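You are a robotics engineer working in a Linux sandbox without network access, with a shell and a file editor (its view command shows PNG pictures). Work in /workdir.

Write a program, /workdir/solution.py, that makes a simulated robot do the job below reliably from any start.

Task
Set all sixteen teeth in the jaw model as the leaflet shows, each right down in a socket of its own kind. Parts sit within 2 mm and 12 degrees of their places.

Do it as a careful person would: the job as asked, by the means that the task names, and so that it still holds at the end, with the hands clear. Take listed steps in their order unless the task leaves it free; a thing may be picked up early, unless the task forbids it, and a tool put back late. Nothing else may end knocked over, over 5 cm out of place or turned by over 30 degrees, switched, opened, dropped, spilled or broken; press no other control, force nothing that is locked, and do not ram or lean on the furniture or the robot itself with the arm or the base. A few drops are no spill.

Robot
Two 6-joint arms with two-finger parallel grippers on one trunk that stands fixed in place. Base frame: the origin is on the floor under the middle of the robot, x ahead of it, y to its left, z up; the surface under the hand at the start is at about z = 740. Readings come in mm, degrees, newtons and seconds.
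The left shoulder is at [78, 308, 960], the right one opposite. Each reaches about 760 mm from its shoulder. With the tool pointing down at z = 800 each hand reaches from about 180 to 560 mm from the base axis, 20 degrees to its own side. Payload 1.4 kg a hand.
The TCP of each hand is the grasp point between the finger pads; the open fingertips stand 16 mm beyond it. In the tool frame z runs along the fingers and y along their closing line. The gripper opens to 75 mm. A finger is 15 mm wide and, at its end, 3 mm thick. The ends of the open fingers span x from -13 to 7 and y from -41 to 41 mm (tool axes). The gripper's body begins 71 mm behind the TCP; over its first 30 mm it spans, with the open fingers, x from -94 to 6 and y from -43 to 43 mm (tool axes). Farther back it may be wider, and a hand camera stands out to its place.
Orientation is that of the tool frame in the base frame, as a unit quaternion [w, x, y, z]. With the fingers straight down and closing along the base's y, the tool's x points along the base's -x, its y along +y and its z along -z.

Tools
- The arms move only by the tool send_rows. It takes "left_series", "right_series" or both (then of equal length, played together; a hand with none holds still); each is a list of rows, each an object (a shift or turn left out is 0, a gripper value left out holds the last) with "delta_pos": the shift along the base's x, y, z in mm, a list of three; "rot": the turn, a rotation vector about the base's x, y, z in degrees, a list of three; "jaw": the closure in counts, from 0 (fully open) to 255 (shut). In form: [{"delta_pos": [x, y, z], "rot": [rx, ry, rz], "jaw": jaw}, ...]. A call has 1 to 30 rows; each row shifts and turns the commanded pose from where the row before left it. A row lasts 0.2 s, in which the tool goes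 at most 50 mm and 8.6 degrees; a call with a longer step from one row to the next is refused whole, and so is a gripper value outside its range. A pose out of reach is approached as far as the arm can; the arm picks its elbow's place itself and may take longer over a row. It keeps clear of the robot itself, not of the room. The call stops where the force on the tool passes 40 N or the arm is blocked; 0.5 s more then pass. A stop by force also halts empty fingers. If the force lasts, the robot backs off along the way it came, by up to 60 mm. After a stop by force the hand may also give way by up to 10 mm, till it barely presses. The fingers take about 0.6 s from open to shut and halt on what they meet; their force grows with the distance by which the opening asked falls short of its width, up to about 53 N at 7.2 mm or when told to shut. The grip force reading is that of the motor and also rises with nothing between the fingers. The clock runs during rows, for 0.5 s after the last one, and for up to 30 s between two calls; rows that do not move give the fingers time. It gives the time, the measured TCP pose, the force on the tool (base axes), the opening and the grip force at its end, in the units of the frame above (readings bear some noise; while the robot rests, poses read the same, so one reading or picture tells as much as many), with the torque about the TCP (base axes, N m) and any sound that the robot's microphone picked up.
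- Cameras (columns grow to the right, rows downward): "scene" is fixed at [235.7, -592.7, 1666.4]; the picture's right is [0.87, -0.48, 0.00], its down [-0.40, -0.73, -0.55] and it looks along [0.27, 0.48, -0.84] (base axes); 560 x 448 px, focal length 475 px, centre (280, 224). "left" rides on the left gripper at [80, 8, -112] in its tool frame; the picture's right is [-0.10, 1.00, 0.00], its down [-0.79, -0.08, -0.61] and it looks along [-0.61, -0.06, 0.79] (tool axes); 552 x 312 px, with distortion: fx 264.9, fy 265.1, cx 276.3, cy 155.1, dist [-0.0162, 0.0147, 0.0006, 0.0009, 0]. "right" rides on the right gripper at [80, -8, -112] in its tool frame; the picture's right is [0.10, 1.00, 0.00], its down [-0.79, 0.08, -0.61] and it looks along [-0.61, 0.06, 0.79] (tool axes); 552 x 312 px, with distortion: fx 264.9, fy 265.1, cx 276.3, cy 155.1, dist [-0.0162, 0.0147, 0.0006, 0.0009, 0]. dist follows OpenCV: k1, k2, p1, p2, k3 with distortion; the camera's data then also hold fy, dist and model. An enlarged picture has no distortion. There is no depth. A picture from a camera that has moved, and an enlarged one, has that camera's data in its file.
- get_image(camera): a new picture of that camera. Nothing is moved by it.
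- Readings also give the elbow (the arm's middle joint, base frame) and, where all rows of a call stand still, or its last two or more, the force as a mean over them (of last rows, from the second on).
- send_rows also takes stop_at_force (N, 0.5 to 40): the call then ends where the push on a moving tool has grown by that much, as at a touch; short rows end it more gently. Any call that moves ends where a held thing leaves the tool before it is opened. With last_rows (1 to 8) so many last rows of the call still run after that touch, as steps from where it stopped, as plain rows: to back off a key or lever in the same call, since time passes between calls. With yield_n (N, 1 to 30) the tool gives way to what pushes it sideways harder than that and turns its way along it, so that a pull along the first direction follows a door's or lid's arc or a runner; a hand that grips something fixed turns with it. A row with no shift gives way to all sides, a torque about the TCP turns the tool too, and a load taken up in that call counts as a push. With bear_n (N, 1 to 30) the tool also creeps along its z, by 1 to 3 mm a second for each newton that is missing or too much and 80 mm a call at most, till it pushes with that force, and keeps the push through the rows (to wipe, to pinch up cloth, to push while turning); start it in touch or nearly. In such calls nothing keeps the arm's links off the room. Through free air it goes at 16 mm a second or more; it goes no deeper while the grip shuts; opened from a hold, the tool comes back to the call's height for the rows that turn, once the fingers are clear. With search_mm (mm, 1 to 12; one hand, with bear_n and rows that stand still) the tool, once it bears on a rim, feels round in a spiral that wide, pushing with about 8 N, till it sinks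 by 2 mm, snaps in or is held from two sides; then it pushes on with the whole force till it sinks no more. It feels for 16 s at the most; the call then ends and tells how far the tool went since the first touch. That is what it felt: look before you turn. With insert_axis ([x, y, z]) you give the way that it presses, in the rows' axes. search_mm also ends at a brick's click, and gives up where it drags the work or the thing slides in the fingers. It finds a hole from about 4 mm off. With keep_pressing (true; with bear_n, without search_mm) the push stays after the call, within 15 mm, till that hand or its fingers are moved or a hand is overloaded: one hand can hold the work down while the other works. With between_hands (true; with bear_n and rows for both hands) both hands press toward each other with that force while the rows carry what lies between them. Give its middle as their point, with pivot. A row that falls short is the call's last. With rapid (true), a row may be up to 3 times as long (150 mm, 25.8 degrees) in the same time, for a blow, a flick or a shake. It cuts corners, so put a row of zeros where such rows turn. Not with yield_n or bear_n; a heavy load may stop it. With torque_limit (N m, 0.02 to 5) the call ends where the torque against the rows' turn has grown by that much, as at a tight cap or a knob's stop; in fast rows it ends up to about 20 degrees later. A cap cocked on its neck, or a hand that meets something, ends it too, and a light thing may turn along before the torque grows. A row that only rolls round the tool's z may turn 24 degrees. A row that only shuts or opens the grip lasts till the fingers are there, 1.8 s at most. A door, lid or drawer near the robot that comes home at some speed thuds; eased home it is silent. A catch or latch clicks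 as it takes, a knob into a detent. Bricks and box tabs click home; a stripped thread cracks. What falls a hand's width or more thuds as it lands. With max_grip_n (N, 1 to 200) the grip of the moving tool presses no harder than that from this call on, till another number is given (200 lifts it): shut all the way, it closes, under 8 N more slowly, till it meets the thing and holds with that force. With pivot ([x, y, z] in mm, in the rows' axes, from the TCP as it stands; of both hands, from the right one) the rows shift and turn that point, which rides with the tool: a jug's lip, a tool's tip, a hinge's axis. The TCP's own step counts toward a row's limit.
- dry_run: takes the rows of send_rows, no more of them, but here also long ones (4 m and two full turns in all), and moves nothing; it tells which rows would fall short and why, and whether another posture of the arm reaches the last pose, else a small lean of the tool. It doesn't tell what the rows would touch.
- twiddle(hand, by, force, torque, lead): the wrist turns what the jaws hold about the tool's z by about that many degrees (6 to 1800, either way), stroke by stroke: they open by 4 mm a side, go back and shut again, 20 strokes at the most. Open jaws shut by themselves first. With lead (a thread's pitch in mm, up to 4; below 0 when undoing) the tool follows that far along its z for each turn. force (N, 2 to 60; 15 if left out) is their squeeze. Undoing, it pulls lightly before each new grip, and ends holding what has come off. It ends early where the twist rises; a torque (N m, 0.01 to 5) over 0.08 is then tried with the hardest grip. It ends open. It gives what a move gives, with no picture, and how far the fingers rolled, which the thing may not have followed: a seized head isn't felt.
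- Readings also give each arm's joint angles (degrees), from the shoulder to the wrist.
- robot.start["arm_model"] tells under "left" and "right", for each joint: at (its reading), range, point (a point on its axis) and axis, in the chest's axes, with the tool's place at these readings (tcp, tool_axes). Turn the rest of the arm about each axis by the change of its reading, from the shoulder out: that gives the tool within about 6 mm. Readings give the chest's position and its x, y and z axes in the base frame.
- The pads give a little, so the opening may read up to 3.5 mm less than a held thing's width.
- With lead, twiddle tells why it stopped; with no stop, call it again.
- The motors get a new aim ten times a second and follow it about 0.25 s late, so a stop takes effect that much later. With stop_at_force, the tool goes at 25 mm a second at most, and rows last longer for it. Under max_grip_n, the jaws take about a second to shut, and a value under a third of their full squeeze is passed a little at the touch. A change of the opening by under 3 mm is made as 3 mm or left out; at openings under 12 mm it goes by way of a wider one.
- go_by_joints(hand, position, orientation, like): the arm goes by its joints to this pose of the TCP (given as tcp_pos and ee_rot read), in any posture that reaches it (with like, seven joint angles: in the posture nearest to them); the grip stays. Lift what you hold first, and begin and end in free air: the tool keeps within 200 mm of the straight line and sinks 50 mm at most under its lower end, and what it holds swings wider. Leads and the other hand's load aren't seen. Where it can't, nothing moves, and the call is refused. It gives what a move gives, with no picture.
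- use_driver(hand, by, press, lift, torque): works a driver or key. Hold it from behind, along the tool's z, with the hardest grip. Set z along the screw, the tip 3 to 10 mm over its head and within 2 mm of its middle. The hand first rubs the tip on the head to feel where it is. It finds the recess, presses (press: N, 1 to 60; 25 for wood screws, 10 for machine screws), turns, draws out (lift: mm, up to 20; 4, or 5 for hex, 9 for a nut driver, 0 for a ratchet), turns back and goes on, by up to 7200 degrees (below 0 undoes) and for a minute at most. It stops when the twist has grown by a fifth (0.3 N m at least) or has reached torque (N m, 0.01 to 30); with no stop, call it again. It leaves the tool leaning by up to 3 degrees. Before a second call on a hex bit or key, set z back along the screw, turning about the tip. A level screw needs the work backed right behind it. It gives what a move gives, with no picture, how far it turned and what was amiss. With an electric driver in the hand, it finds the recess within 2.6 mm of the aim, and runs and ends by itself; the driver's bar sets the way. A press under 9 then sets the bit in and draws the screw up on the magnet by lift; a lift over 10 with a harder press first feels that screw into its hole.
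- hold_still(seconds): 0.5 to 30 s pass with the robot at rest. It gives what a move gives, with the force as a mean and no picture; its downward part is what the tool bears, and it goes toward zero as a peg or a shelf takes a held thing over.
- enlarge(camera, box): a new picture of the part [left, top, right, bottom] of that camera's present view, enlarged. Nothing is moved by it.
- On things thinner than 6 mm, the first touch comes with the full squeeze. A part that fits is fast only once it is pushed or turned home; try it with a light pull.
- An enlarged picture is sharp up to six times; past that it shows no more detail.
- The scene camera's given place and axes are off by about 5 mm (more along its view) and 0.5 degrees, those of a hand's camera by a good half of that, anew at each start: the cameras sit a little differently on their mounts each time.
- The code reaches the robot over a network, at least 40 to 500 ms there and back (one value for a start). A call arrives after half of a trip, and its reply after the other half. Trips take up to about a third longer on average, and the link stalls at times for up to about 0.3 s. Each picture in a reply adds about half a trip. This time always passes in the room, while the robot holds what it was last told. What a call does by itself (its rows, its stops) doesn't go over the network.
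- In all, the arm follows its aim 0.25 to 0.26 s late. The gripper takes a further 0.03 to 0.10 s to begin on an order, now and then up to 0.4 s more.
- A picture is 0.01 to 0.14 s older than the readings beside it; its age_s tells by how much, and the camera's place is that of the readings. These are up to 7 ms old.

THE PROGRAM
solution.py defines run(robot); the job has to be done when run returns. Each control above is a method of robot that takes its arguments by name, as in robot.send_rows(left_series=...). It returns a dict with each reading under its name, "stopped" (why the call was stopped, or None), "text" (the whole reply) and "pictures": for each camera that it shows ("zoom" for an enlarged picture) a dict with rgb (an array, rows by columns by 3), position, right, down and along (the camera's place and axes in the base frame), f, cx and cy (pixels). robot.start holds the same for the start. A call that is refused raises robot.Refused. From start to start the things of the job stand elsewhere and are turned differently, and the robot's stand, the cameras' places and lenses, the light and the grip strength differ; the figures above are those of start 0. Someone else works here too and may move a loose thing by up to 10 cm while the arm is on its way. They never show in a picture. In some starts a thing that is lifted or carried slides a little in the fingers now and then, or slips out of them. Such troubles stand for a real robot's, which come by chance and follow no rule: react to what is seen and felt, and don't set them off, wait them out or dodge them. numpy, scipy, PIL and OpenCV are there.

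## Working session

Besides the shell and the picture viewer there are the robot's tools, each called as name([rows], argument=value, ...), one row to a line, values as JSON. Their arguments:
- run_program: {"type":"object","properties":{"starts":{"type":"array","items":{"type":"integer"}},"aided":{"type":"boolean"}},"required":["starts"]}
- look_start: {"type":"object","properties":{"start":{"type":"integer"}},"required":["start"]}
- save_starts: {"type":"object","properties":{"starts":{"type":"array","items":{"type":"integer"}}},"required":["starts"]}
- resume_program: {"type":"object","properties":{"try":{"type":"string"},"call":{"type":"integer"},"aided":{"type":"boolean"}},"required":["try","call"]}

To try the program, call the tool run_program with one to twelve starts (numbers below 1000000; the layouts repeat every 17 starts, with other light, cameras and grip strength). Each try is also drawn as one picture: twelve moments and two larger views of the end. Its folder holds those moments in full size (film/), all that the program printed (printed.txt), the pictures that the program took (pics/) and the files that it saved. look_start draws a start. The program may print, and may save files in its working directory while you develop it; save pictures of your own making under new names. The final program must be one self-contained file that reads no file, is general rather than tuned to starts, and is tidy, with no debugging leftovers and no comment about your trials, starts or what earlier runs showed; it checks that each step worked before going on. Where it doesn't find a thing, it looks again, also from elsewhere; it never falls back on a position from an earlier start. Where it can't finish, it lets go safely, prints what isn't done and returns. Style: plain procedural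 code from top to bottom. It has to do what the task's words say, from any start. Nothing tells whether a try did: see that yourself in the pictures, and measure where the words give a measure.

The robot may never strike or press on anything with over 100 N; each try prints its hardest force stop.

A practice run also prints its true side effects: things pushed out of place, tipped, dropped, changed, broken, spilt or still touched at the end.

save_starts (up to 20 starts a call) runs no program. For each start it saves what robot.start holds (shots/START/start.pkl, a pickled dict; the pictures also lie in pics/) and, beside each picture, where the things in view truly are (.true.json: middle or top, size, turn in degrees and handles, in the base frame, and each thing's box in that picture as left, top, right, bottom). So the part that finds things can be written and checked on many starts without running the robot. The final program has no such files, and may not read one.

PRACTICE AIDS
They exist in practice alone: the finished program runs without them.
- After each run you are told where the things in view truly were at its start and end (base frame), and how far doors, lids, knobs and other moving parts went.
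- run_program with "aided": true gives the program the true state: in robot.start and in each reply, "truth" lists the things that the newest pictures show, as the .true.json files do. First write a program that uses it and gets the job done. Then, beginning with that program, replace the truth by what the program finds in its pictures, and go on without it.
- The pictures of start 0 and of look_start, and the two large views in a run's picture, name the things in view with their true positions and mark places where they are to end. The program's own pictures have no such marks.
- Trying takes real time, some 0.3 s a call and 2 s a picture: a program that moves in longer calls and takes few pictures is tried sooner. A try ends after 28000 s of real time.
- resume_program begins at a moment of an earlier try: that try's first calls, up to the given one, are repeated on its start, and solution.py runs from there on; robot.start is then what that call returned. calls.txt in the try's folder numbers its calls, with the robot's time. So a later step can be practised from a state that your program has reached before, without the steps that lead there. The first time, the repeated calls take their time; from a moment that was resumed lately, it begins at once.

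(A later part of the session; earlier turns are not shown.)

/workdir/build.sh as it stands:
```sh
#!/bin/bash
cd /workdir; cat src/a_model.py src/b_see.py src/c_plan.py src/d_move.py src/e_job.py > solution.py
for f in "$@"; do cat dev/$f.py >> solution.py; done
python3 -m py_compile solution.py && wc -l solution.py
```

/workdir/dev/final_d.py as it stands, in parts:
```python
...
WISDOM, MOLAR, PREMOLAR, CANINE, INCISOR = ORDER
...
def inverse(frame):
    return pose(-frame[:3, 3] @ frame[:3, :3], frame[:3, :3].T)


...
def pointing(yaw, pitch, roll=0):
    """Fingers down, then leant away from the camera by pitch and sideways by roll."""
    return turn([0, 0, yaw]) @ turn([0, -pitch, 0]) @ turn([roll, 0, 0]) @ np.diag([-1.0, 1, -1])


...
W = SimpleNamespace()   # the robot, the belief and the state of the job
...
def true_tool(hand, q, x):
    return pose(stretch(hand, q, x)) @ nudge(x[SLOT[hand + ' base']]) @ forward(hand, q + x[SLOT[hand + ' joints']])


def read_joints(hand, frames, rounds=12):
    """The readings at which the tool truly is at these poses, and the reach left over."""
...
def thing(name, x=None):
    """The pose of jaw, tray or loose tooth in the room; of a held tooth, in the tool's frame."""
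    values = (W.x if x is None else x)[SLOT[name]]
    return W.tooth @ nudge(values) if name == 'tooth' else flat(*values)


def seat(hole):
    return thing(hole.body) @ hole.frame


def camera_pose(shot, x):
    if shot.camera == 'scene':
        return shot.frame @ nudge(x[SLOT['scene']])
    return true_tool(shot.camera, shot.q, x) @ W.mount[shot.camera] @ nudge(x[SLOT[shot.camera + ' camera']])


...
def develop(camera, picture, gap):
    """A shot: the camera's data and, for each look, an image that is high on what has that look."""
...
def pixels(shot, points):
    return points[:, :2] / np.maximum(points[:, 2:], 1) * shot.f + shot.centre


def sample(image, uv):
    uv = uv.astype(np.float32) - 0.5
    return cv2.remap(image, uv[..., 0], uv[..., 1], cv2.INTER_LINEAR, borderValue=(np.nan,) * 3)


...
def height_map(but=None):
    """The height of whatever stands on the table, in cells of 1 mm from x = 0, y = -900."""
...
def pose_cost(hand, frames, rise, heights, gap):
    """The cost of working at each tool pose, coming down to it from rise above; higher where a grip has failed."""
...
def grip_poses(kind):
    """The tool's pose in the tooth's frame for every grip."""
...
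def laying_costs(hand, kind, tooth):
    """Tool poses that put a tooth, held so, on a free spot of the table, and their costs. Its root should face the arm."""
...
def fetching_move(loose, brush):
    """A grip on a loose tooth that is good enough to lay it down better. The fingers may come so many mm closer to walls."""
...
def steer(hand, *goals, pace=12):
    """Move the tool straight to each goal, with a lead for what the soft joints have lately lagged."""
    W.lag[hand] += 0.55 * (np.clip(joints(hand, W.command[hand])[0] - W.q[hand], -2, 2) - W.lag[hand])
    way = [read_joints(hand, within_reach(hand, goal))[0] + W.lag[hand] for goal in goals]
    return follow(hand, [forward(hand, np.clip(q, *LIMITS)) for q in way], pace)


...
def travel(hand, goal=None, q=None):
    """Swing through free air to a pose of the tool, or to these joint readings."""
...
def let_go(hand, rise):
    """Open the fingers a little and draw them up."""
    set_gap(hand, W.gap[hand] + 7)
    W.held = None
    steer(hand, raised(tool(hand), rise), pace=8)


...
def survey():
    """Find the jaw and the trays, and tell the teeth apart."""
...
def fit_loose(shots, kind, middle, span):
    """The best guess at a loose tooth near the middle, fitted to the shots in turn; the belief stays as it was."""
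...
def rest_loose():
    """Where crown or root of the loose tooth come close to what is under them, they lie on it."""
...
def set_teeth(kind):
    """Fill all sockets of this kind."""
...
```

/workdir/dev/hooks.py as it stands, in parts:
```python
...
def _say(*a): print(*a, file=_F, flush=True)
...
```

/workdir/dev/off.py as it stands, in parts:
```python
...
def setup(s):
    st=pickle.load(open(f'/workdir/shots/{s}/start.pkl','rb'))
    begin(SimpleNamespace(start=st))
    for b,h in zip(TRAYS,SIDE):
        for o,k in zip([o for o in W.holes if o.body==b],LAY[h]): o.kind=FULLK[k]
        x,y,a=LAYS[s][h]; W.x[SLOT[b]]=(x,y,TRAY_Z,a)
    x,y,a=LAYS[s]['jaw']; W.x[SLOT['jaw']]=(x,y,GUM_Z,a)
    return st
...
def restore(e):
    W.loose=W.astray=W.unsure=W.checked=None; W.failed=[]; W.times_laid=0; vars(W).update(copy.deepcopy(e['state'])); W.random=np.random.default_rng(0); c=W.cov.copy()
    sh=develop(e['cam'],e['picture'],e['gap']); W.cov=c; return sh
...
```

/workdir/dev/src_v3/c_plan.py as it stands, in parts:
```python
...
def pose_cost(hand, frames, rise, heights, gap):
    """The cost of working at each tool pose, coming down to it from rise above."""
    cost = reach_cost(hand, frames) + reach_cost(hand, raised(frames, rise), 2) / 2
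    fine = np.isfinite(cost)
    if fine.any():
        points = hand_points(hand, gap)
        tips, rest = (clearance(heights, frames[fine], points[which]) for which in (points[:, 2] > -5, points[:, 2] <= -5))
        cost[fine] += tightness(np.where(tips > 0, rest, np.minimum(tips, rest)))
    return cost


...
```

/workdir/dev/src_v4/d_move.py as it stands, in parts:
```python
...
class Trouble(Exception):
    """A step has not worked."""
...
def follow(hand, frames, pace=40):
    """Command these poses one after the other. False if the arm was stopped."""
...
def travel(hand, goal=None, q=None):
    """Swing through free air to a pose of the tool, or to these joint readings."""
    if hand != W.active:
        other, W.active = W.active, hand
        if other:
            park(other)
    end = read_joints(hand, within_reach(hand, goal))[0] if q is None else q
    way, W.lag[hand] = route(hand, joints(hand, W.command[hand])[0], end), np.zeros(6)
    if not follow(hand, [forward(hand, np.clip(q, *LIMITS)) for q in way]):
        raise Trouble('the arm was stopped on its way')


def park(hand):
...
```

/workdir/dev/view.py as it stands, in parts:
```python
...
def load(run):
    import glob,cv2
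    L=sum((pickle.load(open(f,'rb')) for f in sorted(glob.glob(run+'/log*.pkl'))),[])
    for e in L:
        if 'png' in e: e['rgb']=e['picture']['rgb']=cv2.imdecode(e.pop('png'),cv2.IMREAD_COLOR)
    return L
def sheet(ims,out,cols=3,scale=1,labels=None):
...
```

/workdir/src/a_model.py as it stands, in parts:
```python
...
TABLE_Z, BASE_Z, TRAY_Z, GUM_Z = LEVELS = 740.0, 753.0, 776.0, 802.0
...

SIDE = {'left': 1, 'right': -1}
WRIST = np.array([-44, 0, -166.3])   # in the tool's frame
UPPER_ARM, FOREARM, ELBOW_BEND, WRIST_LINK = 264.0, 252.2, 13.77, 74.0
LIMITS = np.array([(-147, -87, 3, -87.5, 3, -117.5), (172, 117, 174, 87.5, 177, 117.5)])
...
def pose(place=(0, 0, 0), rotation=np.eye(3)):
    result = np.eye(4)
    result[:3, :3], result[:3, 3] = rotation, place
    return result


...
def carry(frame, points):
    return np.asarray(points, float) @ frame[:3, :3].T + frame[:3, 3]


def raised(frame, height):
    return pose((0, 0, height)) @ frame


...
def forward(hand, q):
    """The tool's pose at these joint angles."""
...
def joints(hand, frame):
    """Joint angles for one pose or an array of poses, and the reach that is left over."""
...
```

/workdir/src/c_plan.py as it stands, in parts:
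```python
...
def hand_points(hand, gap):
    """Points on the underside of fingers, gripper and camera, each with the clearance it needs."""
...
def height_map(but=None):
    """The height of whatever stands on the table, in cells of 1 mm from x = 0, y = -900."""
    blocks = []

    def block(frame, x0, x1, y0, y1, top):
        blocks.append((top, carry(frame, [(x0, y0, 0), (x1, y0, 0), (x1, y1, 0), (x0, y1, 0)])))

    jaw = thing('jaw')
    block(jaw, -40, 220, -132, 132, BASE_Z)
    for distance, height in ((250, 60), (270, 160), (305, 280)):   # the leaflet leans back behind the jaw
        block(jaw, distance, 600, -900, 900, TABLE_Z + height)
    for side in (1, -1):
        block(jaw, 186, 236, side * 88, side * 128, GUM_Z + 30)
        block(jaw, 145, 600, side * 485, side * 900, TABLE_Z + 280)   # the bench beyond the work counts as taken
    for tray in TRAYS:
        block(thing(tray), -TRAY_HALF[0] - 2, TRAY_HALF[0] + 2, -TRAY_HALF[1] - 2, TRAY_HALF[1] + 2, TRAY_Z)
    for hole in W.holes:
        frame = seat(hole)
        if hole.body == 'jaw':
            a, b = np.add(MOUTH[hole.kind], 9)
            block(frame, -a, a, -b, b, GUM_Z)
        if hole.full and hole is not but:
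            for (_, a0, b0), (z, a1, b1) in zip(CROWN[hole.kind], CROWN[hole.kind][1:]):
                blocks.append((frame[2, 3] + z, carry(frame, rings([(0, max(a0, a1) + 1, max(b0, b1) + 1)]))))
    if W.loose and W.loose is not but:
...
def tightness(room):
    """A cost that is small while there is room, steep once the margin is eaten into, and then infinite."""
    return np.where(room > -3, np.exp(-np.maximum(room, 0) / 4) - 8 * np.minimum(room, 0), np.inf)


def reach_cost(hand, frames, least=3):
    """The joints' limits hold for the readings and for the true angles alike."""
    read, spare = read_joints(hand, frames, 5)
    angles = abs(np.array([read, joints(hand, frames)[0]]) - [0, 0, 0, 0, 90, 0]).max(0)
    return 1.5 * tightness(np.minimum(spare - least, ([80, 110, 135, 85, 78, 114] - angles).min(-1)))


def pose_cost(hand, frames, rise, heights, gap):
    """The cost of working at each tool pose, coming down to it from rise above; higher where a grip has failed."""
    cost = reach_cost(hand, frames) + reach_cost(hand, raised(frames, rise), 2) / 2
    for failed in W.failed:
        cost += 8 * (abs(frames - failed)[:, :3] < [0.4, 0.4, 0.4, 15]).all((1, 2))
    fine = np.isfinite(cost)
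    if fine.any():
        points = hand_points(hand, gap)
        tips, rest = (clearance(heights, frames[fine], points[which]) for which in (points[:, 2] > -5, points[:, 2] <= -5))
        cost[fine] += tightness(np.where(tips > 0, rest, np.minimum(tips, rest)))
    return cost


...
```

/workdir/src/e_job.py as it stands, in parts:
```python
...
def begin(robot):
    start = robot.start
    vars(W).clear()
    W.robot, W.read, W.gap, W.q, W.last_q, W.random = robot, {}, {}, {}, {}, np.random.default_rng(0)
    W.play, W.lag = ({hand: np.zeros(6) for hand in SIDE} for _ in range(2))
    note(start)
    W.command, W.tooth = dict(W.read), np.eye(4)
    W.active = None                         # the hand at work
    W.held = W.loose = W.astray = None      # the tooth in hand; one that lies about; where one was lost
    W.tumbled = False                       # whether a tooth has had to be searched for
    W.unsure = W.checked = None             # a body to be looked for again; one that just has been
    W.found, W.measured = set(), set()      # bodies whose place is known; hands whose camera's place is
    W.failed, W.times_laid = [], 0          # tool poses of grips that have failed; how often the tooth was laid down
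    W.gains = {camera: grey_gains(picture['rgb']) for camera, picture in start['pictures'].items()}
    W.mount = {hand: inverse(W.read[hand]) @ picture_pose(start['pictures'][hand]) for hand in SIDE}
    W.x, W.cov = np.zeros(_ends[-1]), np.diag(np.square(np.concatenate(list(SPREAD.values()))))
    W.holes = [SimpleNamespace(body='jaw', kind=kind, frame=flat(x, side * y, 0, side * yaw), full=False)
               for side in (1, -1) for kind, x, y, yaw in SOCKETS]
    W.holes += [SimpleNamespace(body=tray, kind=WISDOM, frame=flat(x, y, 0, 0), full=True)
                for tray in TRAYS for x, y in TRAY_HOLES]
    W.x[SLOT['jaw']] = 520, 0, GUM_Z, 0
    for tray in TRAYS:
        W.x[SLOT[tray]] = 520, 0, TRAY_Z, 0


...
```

```bash
cd /workdir && python3 - <<'EOF'
import re
p='src/c_plan.py'; s=open(p).read()
s=s.replace('''    """The height of whatever stands on the table, in cells of 1 mm from x = 0, y = -900."""''','''    """The height of the robot's body and whatever stands on the table, in cells of 1 mm from x = 0, y = -900."""''')
s=s.replace('''        block(jaw, 145, 600, side * 485, side * 900, TABLE_Z + 280)   # the bench beyond the work counts as taken
''','''        block(jaw, 145, 600, side * 485, side * 900, TABLE_Z + 280)   # the bench beyond the work counts as taken
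        for front, y0, y1, top in TRUNK:
            block(pose(), 0, front, side * y0, side * y1, top)
''')
s=s.replace('''    """The joints' limits hold for the readings and for the true angles alike."""
    read, spare = read_joints(hand, frames, 5)
    angles = abs(np.array([read, joints(hand, frames)[0]]) - [0, 0, 0, 0, 90, 0]).max(0)
    return 1.5 * tightness(np.minimum(spare - least, ([80, 110, 135, 85, 78, 114] - angles).min(-1)))
''','''    """High near the joints' limits, which hold for readings and true angles alike, and where something has failed."""
    read, spare = read_joints(hand, frames, 5)
    angles = abs(np.array([read, joints(hand, frames)[0]]) - [0, 0, 0, 0, 90, 0]).max(0)
    failures = sum((abs(frames - failed)[:, :3] < [0.4, 0.4, 0.4, 15]).all((1, 2)) for failed in W.failed)
    return 1.5 * tightness(np.minimum(spare - least, ([80, 110, 135, 85, 78, 114] - angles).min(-1))) + 8 * failures
''')
s=s.replace('''    """The cost of working at each tool pose, coming down to it from rise above; higher where a grip has failed."""
    cost = reach_cost(hand, frames) + reach_cost(hand, raised(frames, rise), 2) / 2
    for failed in W.failed:
        cost += 8 * (abs(frames - failed)[:, :3] < [0.4, 0.4, 0.4, 15]).all((1, 2))
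''','''    """The cost of working at each tool pose, coming down to it from rise above."""
    cost = reach_cost(hand, frames) + reach_cost(hand, raised(frames, rise), 2) / 2
''')
open(p,'w').write(s)
p='src/a_model.py'; s=open(p).read()
s=s.replace('''SIDE = {'left': 1, 'right': -1}
''','''SIDE = {'left': 1, 'right': -1}
TRUNK = [(170, 0, 140, 860), (110, 0, 400, 930), (125, 240, 360, 1025)]   # its left half, in blocks: front, from y, to y, top
''')
open(p,'w').write(s)
p='src/d_move.py'; s=open(p).read()
s=s.replace('''    if not follow(hand, [forward(hand, np.clip(q, *LIMITS)) for q in way]):
        raise Trouble('the arm was stopped on its way')
''','''    if not follow(hand, [forward(hand, np.clip(q, *LIMITS)) for q in way]):
        W.failed.append(true_tool(hand, end, W.x))
        raise Trouble('the arm was stopped on its way')
''')
open(p,'w').write(s)
p='src/e_job.py'; s=open(p).read()
s=s.replace("# tool poses of grips that have failed; how often the tooth was laid down","# tool poses at which a grip or a move has failed; how often the tooth was laid down")
open(p,'w').write(s)
EOF
./build.sh; cat > dev/body2.py <<'EOF'
exec(open('/workdir/dev/off.py').read())
import glob
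for f in sorted(glob.glob('runs/03[6-9]*/mov.pkl')):
    M=pickle.load(open(f,'rb')); n=0; near=0
    for t,d,a in M:
        for h in SIDE:
            Q=carry(d[h][0],HP[h]) if 'HP' in globals() else None
            if Q is None: HP={k:hand_points(k,75)[:,:3] for k in SIDE}; continue
            n+=any(((Q[:,0]<fr)&(abs(Q[:,1])>=y0)&(abs(Q[:,1])<y1)&(Q[:,2]<top)).any() for fr,y0,y1,top in TRUNK)
            near+=any(((Q[:,0]<fr+6)&(abs(Q[:,1])>=y0-6)&(abs(Q[:,1])<y1+6)&(Q[:,2]<top+44)).any() for fr,y0,y1,top in TRUNK)
    print(f,len(M),n,near)
EOF
python3 dev/body2.py
```

```text
1526 solution.py
runs/036_start3402/mov.pkl 335 0 0
runs/036_start6809/mov.pkl 200 0 0
runs/036_start8501/mov.pkl 163 0 0
runs/036_start8507/mov.pkl 162 0 0
runs/036_start8511/mov.pkl 341 0 0
runs/037_start3410/mov.pkl 198 0 0
runs/037_start6803/mov.pkl 201 0 0
runs/037_start8505/mov.pkl 198 0 0
runs/037_start8512/mov.pkl 190 0 0
runs/038_start3414/mov.pkl 158 0 0
runs/038_start6808/mov.pkl 98 0 0
runs/038_start8501/mov.pkl 121 0 0
runs/038_start8507/mov.pkl 120 0 0
runs/038_start8515/mov.pkl 136 0 0
runs/039_start3403/mov.pkl 324 0 2
runs/039_start6810/mov.pkl 519 0 0
runs/039_start8501/mov.pkl 481 0 0
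runs/039_start8506/mov.pkl 558 0 0
runs/039_start8507/mov.pkl 235 39 99
runs/039_start8515/mov.pkl 456 0 0
```

```bash
cd /workdir && for s in 8515 3403; do echo == $s; grep -E "^PICK|MEASURE|FIND_TOOTH|STOP|TROUBLE|LAY" runs/039_start$s/trace.txt | tail -8 | cut -c1-230; done
```

```text
== 8515
  MEASURE_TOOTH [3.6s call 582] True at [524.07  34.15 802.95] -> [523.64  34.3  803.1 ] axis [-0.05 -0.05  1.  ] loose False
  FIND_TOOTH [5.2s call 582] True
PICK call 582 t 998.2 right tray 1#18:inc -> jaw#1:inc grip rot [176.07  -0.   -37.42] open 28 cost 0.6 seat [ 532.51 -339.06  775.9 ] axis [0. 0. 1.] -> [506.75  16.08 801.4 ]
PICK call 605 t 1043.0 left tray 2#25:inc -> jaw#9:inc grip rot [176.07  -0.   -37.42] open 28 cost 0.6 seat [512.18 316.3  775.92] axis [0. 0. 1.] -> [503.44 -45.02 801.38]
   STOP stopped in row 1: the held thing left the tool time: 1078.5 left_tcp_pos: [501.8, -20.5, 891.3] left_ee_rot: [0.177, 0.545, 0.814, -0.098] left_wrist_force: [2.1, -1.5, 0.9] left_mean force: [2.42, -1.58, 0.39] left_ft_tor
  TROUBLE in insert: the tooth slipped from the fingers (call 623)
  MEASURE_TOOTH [3.6s call 641] True at [619.16  30.54 761.15] -> [618.17  31.55 760.96] axis [-0.99 -0.    0.14] loose True
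  FIND_TOOTH [5.0s call 641] True
== 3403
  MEASURE_TOOTH [2.9s call 412] True at [324.11 -99.4  749.15] -> [325.76 -99.75 748.66] axis [ 0.93 -0.32  0.18] loose True
  FIND_TOOTH [4.2s call 412] True
PICK call 412 t 811.6 right loose(root 27.7) -> jaw#12:pre grip rot [155.88  -0.   -90.  ] open 35 cost 1.8 seat [325.76 -99.75 748.66] axis [ 0.93 -0.32  0.18] -> [ 534.21 -183.82  801.92]
PICK call 437 t 856.1 left tray 1#18:pre -> jaw#4:pre grip rot [  0. 135.   0.] open 35 cost 1.1 seat [553.54 136.35 775.97] axis [0. 0. 1.] -> [563.85 -45.35 801.87]
   STOP stopped in row 1: the held thing left the tool time: 884.8 left_tcp_pos: [460.4, 9.4, 920.3] left_ee_rot: [0.251, 0.212, 0.943, -0.044] left_wrist_force: [1.5, -0.7, 1.2] left_mean force: [0.02, 0.06, -0.16] left_ft_torque
  TROUBLE in insert: the tooth slipped from the fingers (call 450)
  MEASURE_TOOTH [5.2s call 467] True at [660.96  51.3  747.55] -> [658.51  51.81 750.42] axis [0.51 0.84 0.2 ] loose True
  FIND_TOOTH [8.4s call 467] True
```

```bash
cd /workdir && cat dev/view.py | head -20; cat > dev/far.py <<'EOF'
exec(open('/workdir/dev/off.py').read())
for s,kind,place,axis in ((8515,INCISOR,[618.17,31.55,760.96],[-0.99,0,0.14]),(3403,PREMOLAR,[658.51,51.81,750.42],[0.51,0.84,0.2])):
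    L=load(f'runs/039_start{s}')
    shots=[restore(e) for e in L[-4:]]
    W.tumbled=True
    seen=fit_loose(shots,kind,np.array(place),44)
    W.x,W.cov,W.tooth,W.loose=seen.x,seen.cov,seen.tooth,seen.loose
    rest_loose()
    print(s,seen.share,thing('tooth')[:3,3],thing('tooth')[:3,2],'in jaw',carry(inverse(thing('jaw')),thing('tooth')[:3,3]))
    for name,A in (('now',ATTITUDES),('wide',np.array(list(itertools.product(range(0,360,10),range(-40,71,10),(0,-10,10,-20,20,-30,30,-40,40,-50,50)))))):
        A0,T0=ATTITUDES,TURNS
        ATTITUDES=A; TURNS=np.array([pointing(*a) for a in A])
        for brush in (0,3):
            t=time.time(); m=fetching_move(W.loose,brush)
            if m:
                g=seat(W.loose)@m.grip; k=np.abs(TURNS-g[:3,:3]).sum((1,2)).argmin()
            print('  ',name,brush,m and (m.hand,round(m.cost,1),A[k],m.opening),round(time.time()-t,1))
        ATTITUDES,TURNS=A0,T0
    cv2.imwrite(f'/tmp/far{s}.png',np.hstack([np.clip(sh.rgb,0,255).astype(np.uint8)[...,::-1] for sh in shots[:2]]))
cv2.imwrite('/tmp/far.png',np.vstack([cv2.imread(f'/tmp/far{s}.png') for s in (8515,3403)]))
EOF
python3 dev/far.py
```

```text
import pickle,sys,numpy as np
from PIL import Image, ImageDraw
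def load(run):
    import glob,cv2
    L=sum((pickle.load(open(f,'rb')) for f in sorted(glob.glob(run+'/log*.pkl'))),[])
    for e in L:
        if 'png' in e: e['rgb']=e['picture']['rgb']=cv2.imdecode(e.pop('png'),cv2.IMREAD_COLOR)
    return L
def sheet(ims,out,cols=3,scale=1,labels=None):
    w=max(i.shape[1] for i in ims);h=max(i.shape[0] for i in ims)
    rows=(len(ims)+cols-1)//cols
    W=Image.new('RGB',(w*cols,h*rows)); D=ImageDraw.Draw(W)
    for j,im in enumerate(ims):
        W.paste(Image.fromarray(np.ascontiguousarray(im).astype(np.uint8)),((j%cols)*w,(j//cols)*h))
        if labels: D.text(((j%cols)*w+3,(j//cols)*h+3),str(labels[j]),fill=(255,255,0))
    if scale!=1: W=W.resize((int(W.width*scale),int(W.height*scale)),Image.LANCZOS)
    W.save(out)
if __name__=='__main__':
    L=load(sys.argv[1]); idx=eval(sys.argv[2]) if len(sys.argv)>2 else range(len(L))
    idx=[i for i in idx if i<len(L)]
8515 0.9564841580007686 [617.28  30.4  760.71] [-0.99 -0.01  0.14] in jaw [115.18  50.68 -40.63]
   now 0 None 0.1
   now 3 None 0.1
   wide 0 None 0.3
   wide 3 None 0.3
3403 0.5729842015053283 [660.46  53.25 750.04] [0.57 0.81 0.13] in jaw [137.54 188.37 -51.84]
   now 0 None 0.1
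   now 3 None 0.1
   wide 0 None 0.3
   wide 3 None 0.3
```

View /tmp/far.png

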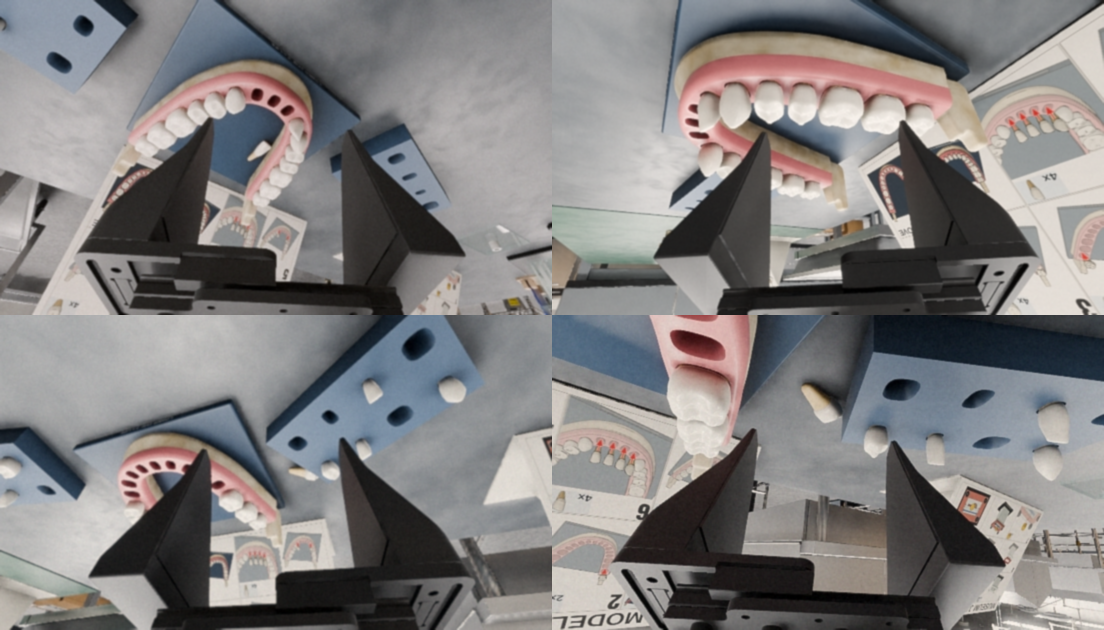

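```bash
cd /workdir && grep -l "vars(W).update" dev/e*.py; for f in $(grep -l "vars(W).update" dev/e*.py | tail -1); do cut -c1-200 $f | head -40; done; sed -n 212,222p runs/039_start8507/calls.txt | cut -c1-160;  sed -n 172,179p runs/039_start8507/calls.txt | cut -c1-160
```

```text
212 420.3 s send_rows
213 423.2 s send_rows
214 424.2 s send_rows
215 425.8 s send_rows
216 427.0 s send_rows
217 430.5 s send_rows
218 430.6 s enlarge
219 434.8 s send_rows
220 435.6 s send_rows
221 438.0 s send_rows
222 438.1 s enlarge
172 333.0 s send_rows
173 333.1 s enlarge
174 335.9 s send_rows
175 336.0 s enlarge
176 342.2 s send_rows
177 348.9 s send_rows
178 351.7 s send_rows
179 352.7 s send_rows
```

```bash
cd /workdir && ls -t dev | head -40 | tr '\n' ' '; grep -l "b64\|base64" dev/* 2>/dev/null; ls -la dev/e1[0-9].py; head -c 1500 dev/e15.py; echo; head -c 1500 dev/e14.py
```

```text
far.py body2.py body.py e20.py final_d.py t79.py t81.py t80.py t78.py rolls2.pkl rolls.pkl t77.py t76.py e16.py e15.py t75.py t74.py held2.pkl t73.py t72.py t71.py feat.pkl t70.py t69.py held.pkl t68.py e14.py t67.py e13.py e12.py mk12.py t66.py hyp0.pkl hyp1.pkl t64.py t65.py t63.py t62.py case8504.pkl t61.py dev/held.pkl
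dev/held2.pkl
dev/mk12.py
dev/rolls.pkl
dev/seat.pkl
-rw-r--r-- 1 agent agent    70 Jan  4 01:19 dev/e10.py
-rw-r--r-- 1 agent agent  1169 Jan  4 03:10 dev/e11.py
-rw-r--r-- 1 agent agent 54112 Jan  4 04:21 dev/e12.py
-rw-r--r-- 1 agent agent  1096 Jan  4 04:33 dev/e13.py
-rw-r--r-- 1 agent agent  1460 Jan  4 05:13 dev/e14.py
-rw-r--r-- 1 agent agent  1632 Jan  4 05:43 dev/e15.py
-rw-r--r-- 1 agent agent   577 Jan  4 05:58 dev/e16.py

def experiment(robot):
    """Take wisdom teeth both ways round with a belief that may be rolled, and check the roll."""
    global root_misfit
    begin(robot); survey(); rng = np.random.default_rng(int(abs(robot.start['left_tcp_pos'][0] * 1000))); res = []; V = []
    inner = root_misfit
    def root_misfit(shot, roll):
        V.append(inner(shot, roll)); return V[-1]
    for hole in holes_of(WISDOM, False, True):
        hand = nearer_hand(seat(hole)[:3, 3]); grips = grip_poses(WISDOM)
        for axis in (1, 0) * 2:
            cost, flips = pick_costs(hand, hole, grips)
            ok = np.nonzero((cost < 3) & (GRIPS[:, 0] == axis) & (GRIPS[:, 2] == 0) & (GRIPS[:, 1] >= 21))[0]
            if not len(ok): continue
            k = rng.choice(ok); w = width(WISDOM, axis)
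            try:
                pick(SimpleNamespace(hand=hand, source=hole, target=hole, grip=flips[k] @ grips[k], opening=w + 10, width=w, cost=cost[k]))
                true = thing('tooth'); wrong = int(rng.integers(2))
                W.tooth = true @ flat(0, 0, 0, 90 * wrong) @ nudge(rng.normal(0, [1, .3, 1, 1, 2, 1])); believe('tooth', 0, SPREAD['tooth']); V.clear()
                check_roll(hand); right = abs(thing('tooth')[:3, 0] @ true[:3, 0]) > 0.7; res.append(int(right))
                _say('LABEL', hand, axis, wrong, right, GRIPS[k][1], -np.subtract(V[::2], V[1::2]) * (1 - 2 * wrong), len(_LOG) - 1)
                W.tooth = true; believe('tooth', 0, SPREAD['tooth'])
                inser

def experiment(robot):
    """Take wisdom teeth and molars both ways round, look at them, and put them back."""
    begin(robot); survey(); rng = np.random.default_rng(int(abs(robot.start['left_tcp_pos'][0] * 1000)))
    for kind, n in ((WISDOM, 3), (MOLAR, 1)):
        for hole in holes_of(kind, False, True)[::1 if kind == WISDOM else 2]:
            hand = nearer_hand(seat(hole)[:3, 3]); grips = grip_poses(kind)
            for axis in (1, 0) * n:
                cost, flips = pick_costs(hand, hole, grips)
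                ok = np.nonzero((cost < 5) & (GRIPS[:, 0] == axis) & (GRIPS[:, 2] == 0) & (GRIPS[:, 1] >= 12))[0]
                if not len(ok): continue
                k = rng.choice(ok); w = width(kind, axis)
                try:
                    pick(SimpleNamespace(hand=hand, source=hole, target=hole, grip=flips[k] @ grips[k], opening=w + 10, width=w, cost=cost[k]))
                    _say('LABEL', kind[:3], axis, len(_LOG) - 1)
                    here = tool(hand)
                    for goal in (pose((330, SIDE[hand] * 150, 850), pointing(-SIDE[hand] * 25, 40)), pose(middle_of('jaw') + [-60, SIDE[hand] * 90, 90], pointing(-SIDE[hand] * 25, 30))):
                        travel(hand, goal); see_held(take(hand, CLOSE)); _say('LABEL', kind[:3], axis, len(_LOG) - 1)
                    insert(hand, hole, flips[k] @ pose((0, 0, 4)))
                except Trouble as t:
                    print(t); return
    clear_hands()
```

```bash
cd /workdir && cat > dev/e21.py <<'EOF'

def experiment(robot):
    """Wisdom teeth and molars, each first dropped close to the trunk."""
    rng = np.random.default_rng(int(abs(robot.start['left_tcp_pos'][0] * 1000 + robot.start['right_tcp_pos'][1] * 77)))
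    global pick, work
    inner = pick; count = [0]
    def pick(move):
        inner(move)
        if move.source.body != 'tooth' and move.target.body == 'jaw' and count[0] < 3:
            hand = move.hand; count[0] += 1
            for _ in range(500):
                p = np.array([rng.uniform(225, 275), SIDE[hand] * rng.uniform(-30, 420), 790])
                radial = np.degrees(np.arctan2(p[1] - SIDE[hand] * 300, p[0] - 60))
                g = pose(p, pointing(radial + rng.uniform(-90, 90), rng.uniform(-10, 20)))
                if pose_cost(hand, g[None], 70, height_map(), 50)[0] < 2: break
            travel(hand, raised(g, 70)); steer(hand, g); _say('DROP AT', p); W.astray = p; let_go(hand, 60)
            raise Trouble('dropped')
    def work():
        survey(); set_teeth(WISDOM) and set_teeth(MOLAR)
    _run(robot)
EOF
./build.sh hooks e21
```

```text
1640 solution.py
```

run_program(starts=[8507,3403,6810,8501])

```text
start 8507: the program ran to its end; ended at 632 s after 333 calls; force stops 0; side effects: none; picture: runs/041_start8507/film.png
truly, at the start (base frame, mm): incisor tooth middle [438.0, -206.0, 776.0], turned -88.0 degrees; incisor tooth middle [424.0, 443.0, 776.0], turned -41.0 degrees; incisor tooth middle [511.0, 454.0, 776.0], turned -41.0 degrees; incisor tooth middle [503.0, -146.0, 776.0], turned -88.0 degrees; canine tooth middle [424.0, 531.0, 778.0], turned -41.0 degrees; canine tooth middle [440.0, -264.0, 778.0], turned -88.0 degrees; premolar tooth middle [467.0, 404.0, 774.0], turned -41.0 degrees; premolar tooth middle [435.0, -90.0, 774.0], turned -88.0 degrees; premolar tooth middle [504.0, -204.0, 774.0], turned -88.0 degrees; premolar tooth middle [555.0, 416.0, 774.0], turned -41.0 degrees; molar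 tooth middle [380.0, 481.0, 773.0], turned -41.0 degrees; molar tooth middle [506.0, -262.0, 773.0], turned -88.0 degrees; molar tooth middle [437.0, -148.0, 773.0], turned -88.0 degrees; molar tooth middle [467.0, 492.0, 773.0], turned -41.0 degrees; wisdom tooth middle [501.0, -88.0, 772.0], turned -88.0 degrees; wisdom tooth middle [511.0, 366.0, 772.0], turned -41.0 degrees
truly, at the end (base frame, mm): incisor tooth middle [438.0, -206.0, 776.0], turned -88.0 degrees; incisor tooth middle [424.0, 443.0, 776.0], turned -41.0 degrees; incisor tooth middle [511.0, 454.0, 776.0], turned -41.0 degrees; incisor tooth middle [503.0, -146.0, 776.0], turned -88.0 degrees; canine tooth middle [424.0, 531.0, 778.0], turned -41.0 degrees; canine tooth middle [440.0, -264.0, 778.0], turned -88.0 degrees; premolar tooth middle [467.0, 404.0, 774.0], turned -41.0 degrees; premolar tooth middle [435.0, -90.0, 774.0], turned -88.0 degrees; premolar tooth middle [504.0, -204.0, 774.0], turned -88.0 degrees; premolar tooth middle [555.0, 416.0, 774.0], turned -41.0 degrees; molar tooth middle [546.0, 220.0, 799.0], turned 29.0 degrees; molar tooth middle [583.0, 66.0, 799.0], turned 178.0 degrees; molar tooth middle [579.0, 238.0, 799.0], turned 26.0 degrees; molar tooth middle [620.0, 65.0, 799.0], turned 0.0 degrees; wisdom tooth middle [653.0, 65.0, 798.0], turned 1.0 degrees; wisdom tooth middle [609.0, 253.0, 798.0], turned 26.0 degrees
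wisdom tooth: dropped
wisdom tooth: dropped
molar: dropped
Not set: 4 x premolar, 2 x canine, 4 x incisor

start 3403: the program ran to its end; ended at 527 s after 283 calls; force stops 0; side effects: none; picture: runs/041_start3403/film.png
truly, at the start (base frame, mm): incisor tooth middle [341.0, -401.0, 776.0], turned -116.0 degrees; incisor tooth middle [545.0, 179.0, 776.0], turned -72.0 degrees; incisor tooth middle [625.0, 143.0, 776.0], turned -72.0 degrees; incisor tooth middle [426.0, -378.0, 776.0], turned -116.0 degrees; canine tooth middle [590.0, 254.0, 778.0], turned -72.0 degrees; canine tooth middle [316.0, -453.0, 778.0], turned -116.0 degrees; premolar tooth middle [563.0, 123.0, 774.0], turned -72.0 degrees; premolar tooth middle [392.0, -297.0, 774.0], turned -116.0 degrees; premolar tooth middle [401.0, -430.0, 774.0], turned -116.0 degrees; premolar tooth middle [643.0, 88.0, 774.0], turned -72.0 degrees; molar tooth middle [527.0, 234.0, 773.0], turned -72.0 degrees; molar tooth middle [375.0, -482.0, 773.0], turned -116.0 degrees; molar tooth middle [367.0, -349.0, 773.0], turned -116.0 degrees; molar tooth middle [608.0, 199.0, 773.0], turned -72.0 degrees; wisdom tooth middle [452.0, -326.0, 772.0], turned -116.0 degrees; wisdom tooth middle [580.0, 68.0, 772.0], turned -72.0 degrees
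truly, at the end (base frame, mm): incisor tooth middle [341.0, -401.0, 776.0], turned -116.0 degrees; incisor tooth middle [545.0, 179.0, 776.0], turned -72.0 degrees; incisor tooth middle [625.0, 143.0, 776.0], turned -72.0 degrees; incisor tooth middle [426.0, -378.0, 776.0], turned -116.0 degrees; canine tooth middle [590.0, 254.0, 778.0], turned -72.0 degrees; canine tooth middle [316.0, -453.0, 778.0], turned -116.0 degrees; premolar tooth middle [563.0, 123.0, 774.0], turned -72.0 degrees; premolar tooth middle [392.0, -297.0, 774.0], turned -116.0 degrees; premolar tooth middle [401.0, -430.0, 774.0], turned -116.0 degrees; premolar tooth middle [643.0, 88.0, 774.0], turned -72.0 degrees; molar tooth middle [561.0, -212.0, 799.0], turned -30.0 degrees; molar tooth middle [635.0, -57.0, 799.0], turned -1.0 degrees; molar tooth middle [593.0, -229.0, 799.0], turned 153.0 degrees; molar tooth middle [598.0, -57.0, 799.0], turned 2.0 degrees; wisdom tooth middle [623.0, -245.0, 798.0], turned 154.0 degrees; wisdom tooth middle [669.0, -58.0, 798.0], turned 179.0 degrees
wisdom tooth: dropped
wisdom tooth: dropped
molar: dropped
Not set: 4 x premolar, 2 x canine, 4 x incisor

start 6810: the program ran to its end; ended at 957 s after 387 calls; force stops 0; side effects: jaw r8 on the floor; picture: runs/041_start6810/film.png
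truly, at the start (base frame, mm): incisor tooth middle [467.0, -342.0, 776.0], turned -122.0 degrees; incisor tooth middle [524.0, 291.0, 776.0], turned -85.0 degrees; incisor tooth middle [595.0, 239.0, 776.0], turned -85.0 degrees; incisor tooth middle [554.0, -328.0, 776.0], turned -122.0 degrees; canine tooth middle [585.0, 355.0, 778.0], turned -85.0 degrees; canine tooth middle [437.0, -391.0, 778.0], turned -122.0 degrees; premolar tooth middle [529.0, 234.0, 774.0], turned -85.0 degrees; premolar tooth middle [529.0, -243.0, 774.0], turned -122.0 degrees; premolar tooth middle [523.0, -377.0, 774.0], turned -122.0 degrees; molar tooth middle [520.0, 349.0, 773.0], turned -85.0 degrees; molar tooth middle [492.0, -426.0, 773.0], turned -122.0 degrees; molar tooth middle [498.0, -293.0, 773.0], turned -122.0 degrees; molar tooth middle [590.0, 297.0, 773.0], turned -85.0 degrees; wisdom tooth middle [585.0, -279.0, 772.0], turned -122.0 degrees; wisdom tooth middle [534.0, 176.0, 772.0], turned -85.0 degrees; yellow filler cap middle [421.0, 624.0, 748.0], turned -6.0 degrees
truly, at the end (base frame, mm): incisor tooth middle [467.0, -342.0, 776.0], turned -122.0 degrees; incisor tooth middle [524.0, 291.0, 776.0], turned -85.0 degrees; incisor tooth middle [595.0, 239.0, 776.0], turned -85.0 degrees; incisor tooth middle [554.0, -328.0, 776.0], turned -122.0 degrees; canine tooth middle [585.0, 355.0, 778.0], turned -85.0 degrees; canine tooth middle [437.0, -391.0, 778.0], turned -122.0 degrees; premolar tooth middle [529.0, 234.0, 774.0], turned -85.0 degrees; premolar tooth middle [529.0, -243.0, 774.0], turned -122.0 degrees; premolar tooth middle [523.0, -377.0, 774.0], turned -122.0 degrees; premolar tooth middle [600.0, 181.0, 774.0], turned -85.0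 degrees; molar tooth middle [520.0, 349.0, 773.0], turned -85.0 degrees; molar tooth middle [492.0, -426.0, 773.0], turned -122.0 degrees; molar tooth middle [498.0, -293.0, 773.0], turned -122.0 degrees; molar tooth middle [590.0, 297.0, 773.0], turned -85.0 degrees; wisdom tooth middle [660.0, -162.0, 798.0], turned -19.0 degrees; wisdom tooth middle [140.0, 86.0, 42.0], turned -25.0 degrees
wisdom tooth: dropped
wisdom tooth: dropped
wisdom tooth: the tooth is not to be found
Not set: 1 x wisdom tooth, 4 x molar, 4 x premolar, 2 x canine, 4 x incisor

start 8501: the program ran to its end; ended at 568 s after 299 calls; force stops 0; side effects: none; picture: runs/041_start8501/film.png
truly, at the start (base frame, mm): incisor tooth middle [447.0, -360.0, 776.0], turned -84.0 degrees; incisor tooth middle [459.0, 334.0, 776.0], turned -121.0 degrees; incisor tooth middle [485.0, 250.0, 776.0], turned -121.0 degrees; incisor tooth middle [507.0, -296.0, 776.0], turned -84.0 degrees; canine tooth middle [545.0, 349.0, 778.0], turned -121.0 degrees; canine tooth middle [452.0, -418.0, 778.0], turned -84.0 degrees; premolar tooth middle [428.0, 284.0, 774.0], turned -121.0 degrees; premolar tooth middle [435.0, -245.0, 774.0], turned -84.0 degrees; premolar tooth middle [512.0, -354.0, 774.0], turned -84.0 degrees; premolar tooth middle [455.0, 200.0, 774.0], turned -121.0 degrees; molar tooth middle [489.0, 383.0, 773.0], turned -121.0 degrees; molar tooth middle [518.0, -411.0, 773.0], turned -84.0 degrees; molar tooth middle [441.0, -302.0, 773.0], turned -84.0 degrees; molar tooth middle [515.0, 299.0, 773.0], turned -121.0 degrees; wisdom tooth middle [501.0, -238.0, 772.0], turned -84.0 degrees; wisdom tooth middle [398.0, 235.0, 772.0], turned -121.0 degrees
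truly, at the end (base frame, mm): incisor tooth middle [447.0, -360.0, 776.0], turned -84.0 degrees; incisor tooth middle [459.0, 334.0, 776.0], turned -121.0 degrees; incisor tooth middle [485.0, 250.0, 776.0], turned -121.0 degrees; incisor tooth middle [507.0, -296.0, 776.0], turned -84.0 degrees; canine tooth middle [545.0, 349.0, 778.0], turned -121.0 degrees; canine tooth middle [452.0, -418.0, 778.0], turned -84.0 degrees; premolar tooth middle [428.0, 284.0, 774.0], turned -121.0 degrees; premolar tooth middle [435.0, -245.0, 774.0], turned -84.0 degrees; premolar tooth middle [512.0, -354.0, 774.0], turned -84.0 degrees; premolar tooth middle [455.0, 200.0, 774.0], turned -121.0 degrees; molar tooth middle [587.0, 63.0, 799.0], turned -169.0 degrees; molar tooth middle [575.0, -95.0, 799.0], turned -21.0 degrees; molar tooth middle [610.0, -107.0, 799.0], turned -17.0 degrees; molar tooth middle [623.0, 70.0, 799.0], turned -171.0 degrees; wisdom tooth middle [642.0, -117.0, 798.0], turned 161.0 degrees; wisdom tooth middle [656.0, 75.0, 798.0], turned 8.0 degrees
wisdom tooth: dropped
wisdom tooth: dropped
molar: dropped
Not set: 4 x premolar, 2 x canine, 4 x incisor
```

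```bash
cd /workdir && ./build.sh; for s in 8507 3403 6810 8501; do echo == $s; grep -E "DROP AT|MEASURE|FIND_TOOTH|STOP|TROUBLE|LAY|TEXT" runs/041_start$s/trace.txt | head -14 | cut -c1-170; done
```

```text
1526 solution.py
== 8507
DROP AT [242.88  16.03 790.  ]
  MEASURE_TOOTH [3.8s call 68] True at [242.42  15.01 751.08] -> [241.3   14.9  751.83] axis [ 0.2  -0.95  0.23] loose True
  FIND_TOOTH [5.0s call 68] True
DROP AT [236.17  15.81 790.  ]
  MEASURE_TOOTH [2.9s call 136] True at [218.28   3.85 751.77] -> [216.12   4.53 752.2 ] axis [-0.22 -0.94  0.24] loose True
  FIND_TOOTH [4.0s call 136] True
  LAY_DOWN [0.1s call 158] [325.    60.   757.27]
  MEASURE_TOOTH [3.8s call 173] True at [319.29  68.04 751.29] -> [318.64  67.8  751.98] axis [ 0.77 -0.6   0.21] loose True
  FIND_TOOTH [5.2s call 173] True
DROP AT [236.62 133.59 790.  ]
  MEASURE_TOOTH [4.5s call 231] True at [245.23 129.67 754.14] -> [244.54 128.23 754.61] axis [0.91 0.34 0.26] loose True
  FIND_TOOTH [5.7s call 231] True
== 3403
DROP AT [ 236.39 -178.81  790.  ]
  MEASURE_TOOTH [4.8s call 65] True at [ 220.99 -162.92  751.56] -> [ 222.24 -162.88  751.7 ] axis [0.86 0.46 0.22] loose True
  FIND_TOOTH [6.0s call 65] True
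DROP AT [235.14 -85.01 790.  ]
  MEASURE_TOOTH [3.4s call 131] True at [ 264.5  -123.18  751.89] -> [ 265.69 -122.74  751.98] axis [0.97 0.04 0.22] loose True
  FIND_TOOTH [4.4s call 131] True
DROP AT [ 259.   -161.75  790.  ]
  MEASURE_TOOTH [4.6s call 188] True at [ 266.93 -161.52  754.93] -> [ 267.66 -160.94  754.45] axis [0.9  0.36 0.26] loose True
  FIND_TOOTH [5.8s call 188] True
== 6810
DROP AT [ 236.59 -123.75  790.  ]
  MEASURE_TOOTH [3.6s call 66] True at [ 263.51 -135.36  752.41] -> [ 262.63 -135.47  752.04] axis [0.09 0.97 0.23] loose True
  FIND_TOOTH [4.6s call 66] True
DROP AT [235.88  55.22 790.  ]
   TEXT ['heard: thud']
  MEASURE_TOOTH [4.1s call 144] False at [488.46 -44.69 766.31] -> 
  MEASURE_TOOTH [3.9s call 155] False at [498.72 -23.35 765.5 ] -> 
  MEASURE_TOOTH [1.5s call 163] False at [550.76   9.31 797.16] -> 
  MEASURE_TOOTH [3.0s call 174] False at [505.9  -79.62 798.19] -> 
  MEASURE_TOOTH [3.0s call 191] False at [707.29  23.56 831.28] -> 
  MEASURE_TOOTH [3.6s call 218] False at [674.08  31.16 797.62] -> 
  MEASURE_TOOTH [4.6s call 279] False at [481.7  -39.23 765.67] -> 
  MEASURE_TOOTH [1.5s call 289] False at [514.7  -94.54 798.4 ] -> 
  MEASURE_TOOTH [2.1s call 297] False at [ 480.68 -107.13  830.33] -> 
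== 8501
DROP AT [232.21 -22.14 790.  ]
  MEASURE_TOOTH [3.9s call 72] True at [223.25 -22.03 752.  ] -> [221.92 -22.39 751.68] axis [ 0.86 -0.46  0.21] loose True
  FIND_TOOTH [4.9s call 72] True
DROP AT [247.03 115.1  790.  ]
  MEASURE_TOOTH [5.9s call 142] True at [240.78  78.31 750.07] -> [242.03  77.26 751.81] axis [ 0.85 -0.47  0.23] loose True
  FIND_TOOTH [7.0s call 142] True
DROP AT [ 272.81 -113.57  790.  ]
  MEASURE_TOOTH [5.0s call 207] True at [ 278.73 -112.84  755.94] -> [ 278.47 -112.79  753.8 ] axis [0.13 0.96 0.25] loose True
  FIND_TOOTH [6.2s call 207] True
```

View /workdir/runs/041_start6810/film.png

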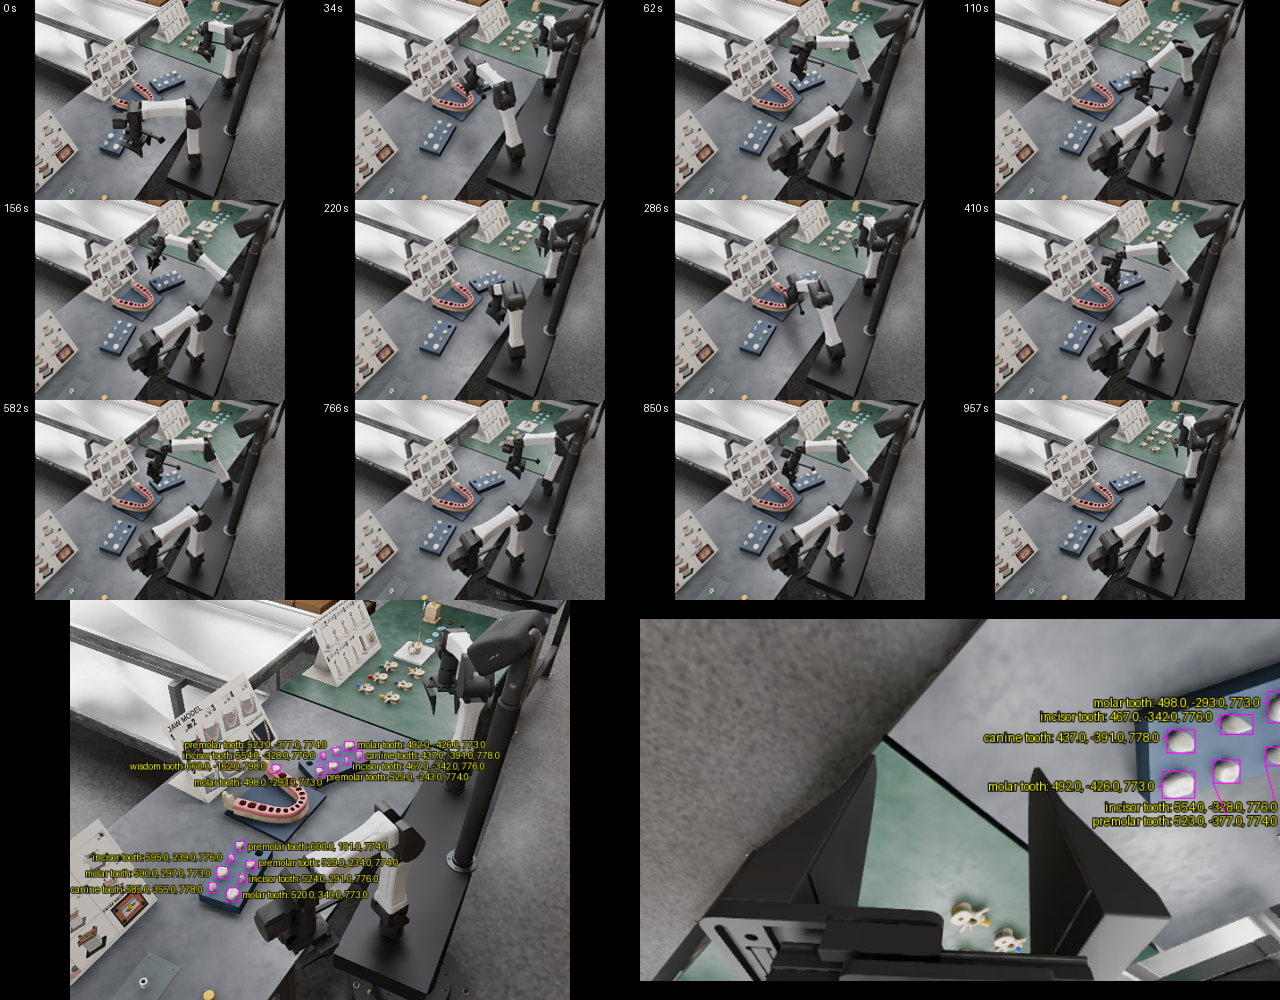

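```bash
cd /workdir && cat > dev/edge.py <<'EOF'
exec(open('/workdir/dev/off.py').read())
ims=[]
for s in range(17):
    st=setup(s)
    grid=np.mgrid[700:100:-2.5,450:-450:-2.5,740:741][...,0].transpose(1,2,0)
    sh=develop('scene',st['pictures']['scene'],0)
    uv=pixels(sh,carry(inverse(camera_pose(sh,W.x)),grid.reshape(-1,3))).reshape(*grid.shape[:2],2)
    im=np.clip(np.nan_to_num(sample(sh.rgb,uv))*1.4,0,255).astype(np.uint8)
    px=lambda p:(int((450-p[1])/2.5),int((700-p[0])/2.5))
    for h in SIDE:
        f,c=laying_costs(h,MOLAR,inverse(grip_poses(MOLAR)[70]))
        p=carry(f[c.argmin()]@inverse(grip_poses(MOLAR)[70]),(0,0,0))
        cv2.circle(im,px(p),4,(255,0,0),-1); cv2.circle(im,px((340,SIDE[h]*150)),3,(0,255,0),-1)
    ims.append(im)
sheet(ims,'/tmp/edge.png',cols=4,labels=range(17))
EOF
python3 dev/edge.py
```

```text
(no output)
```

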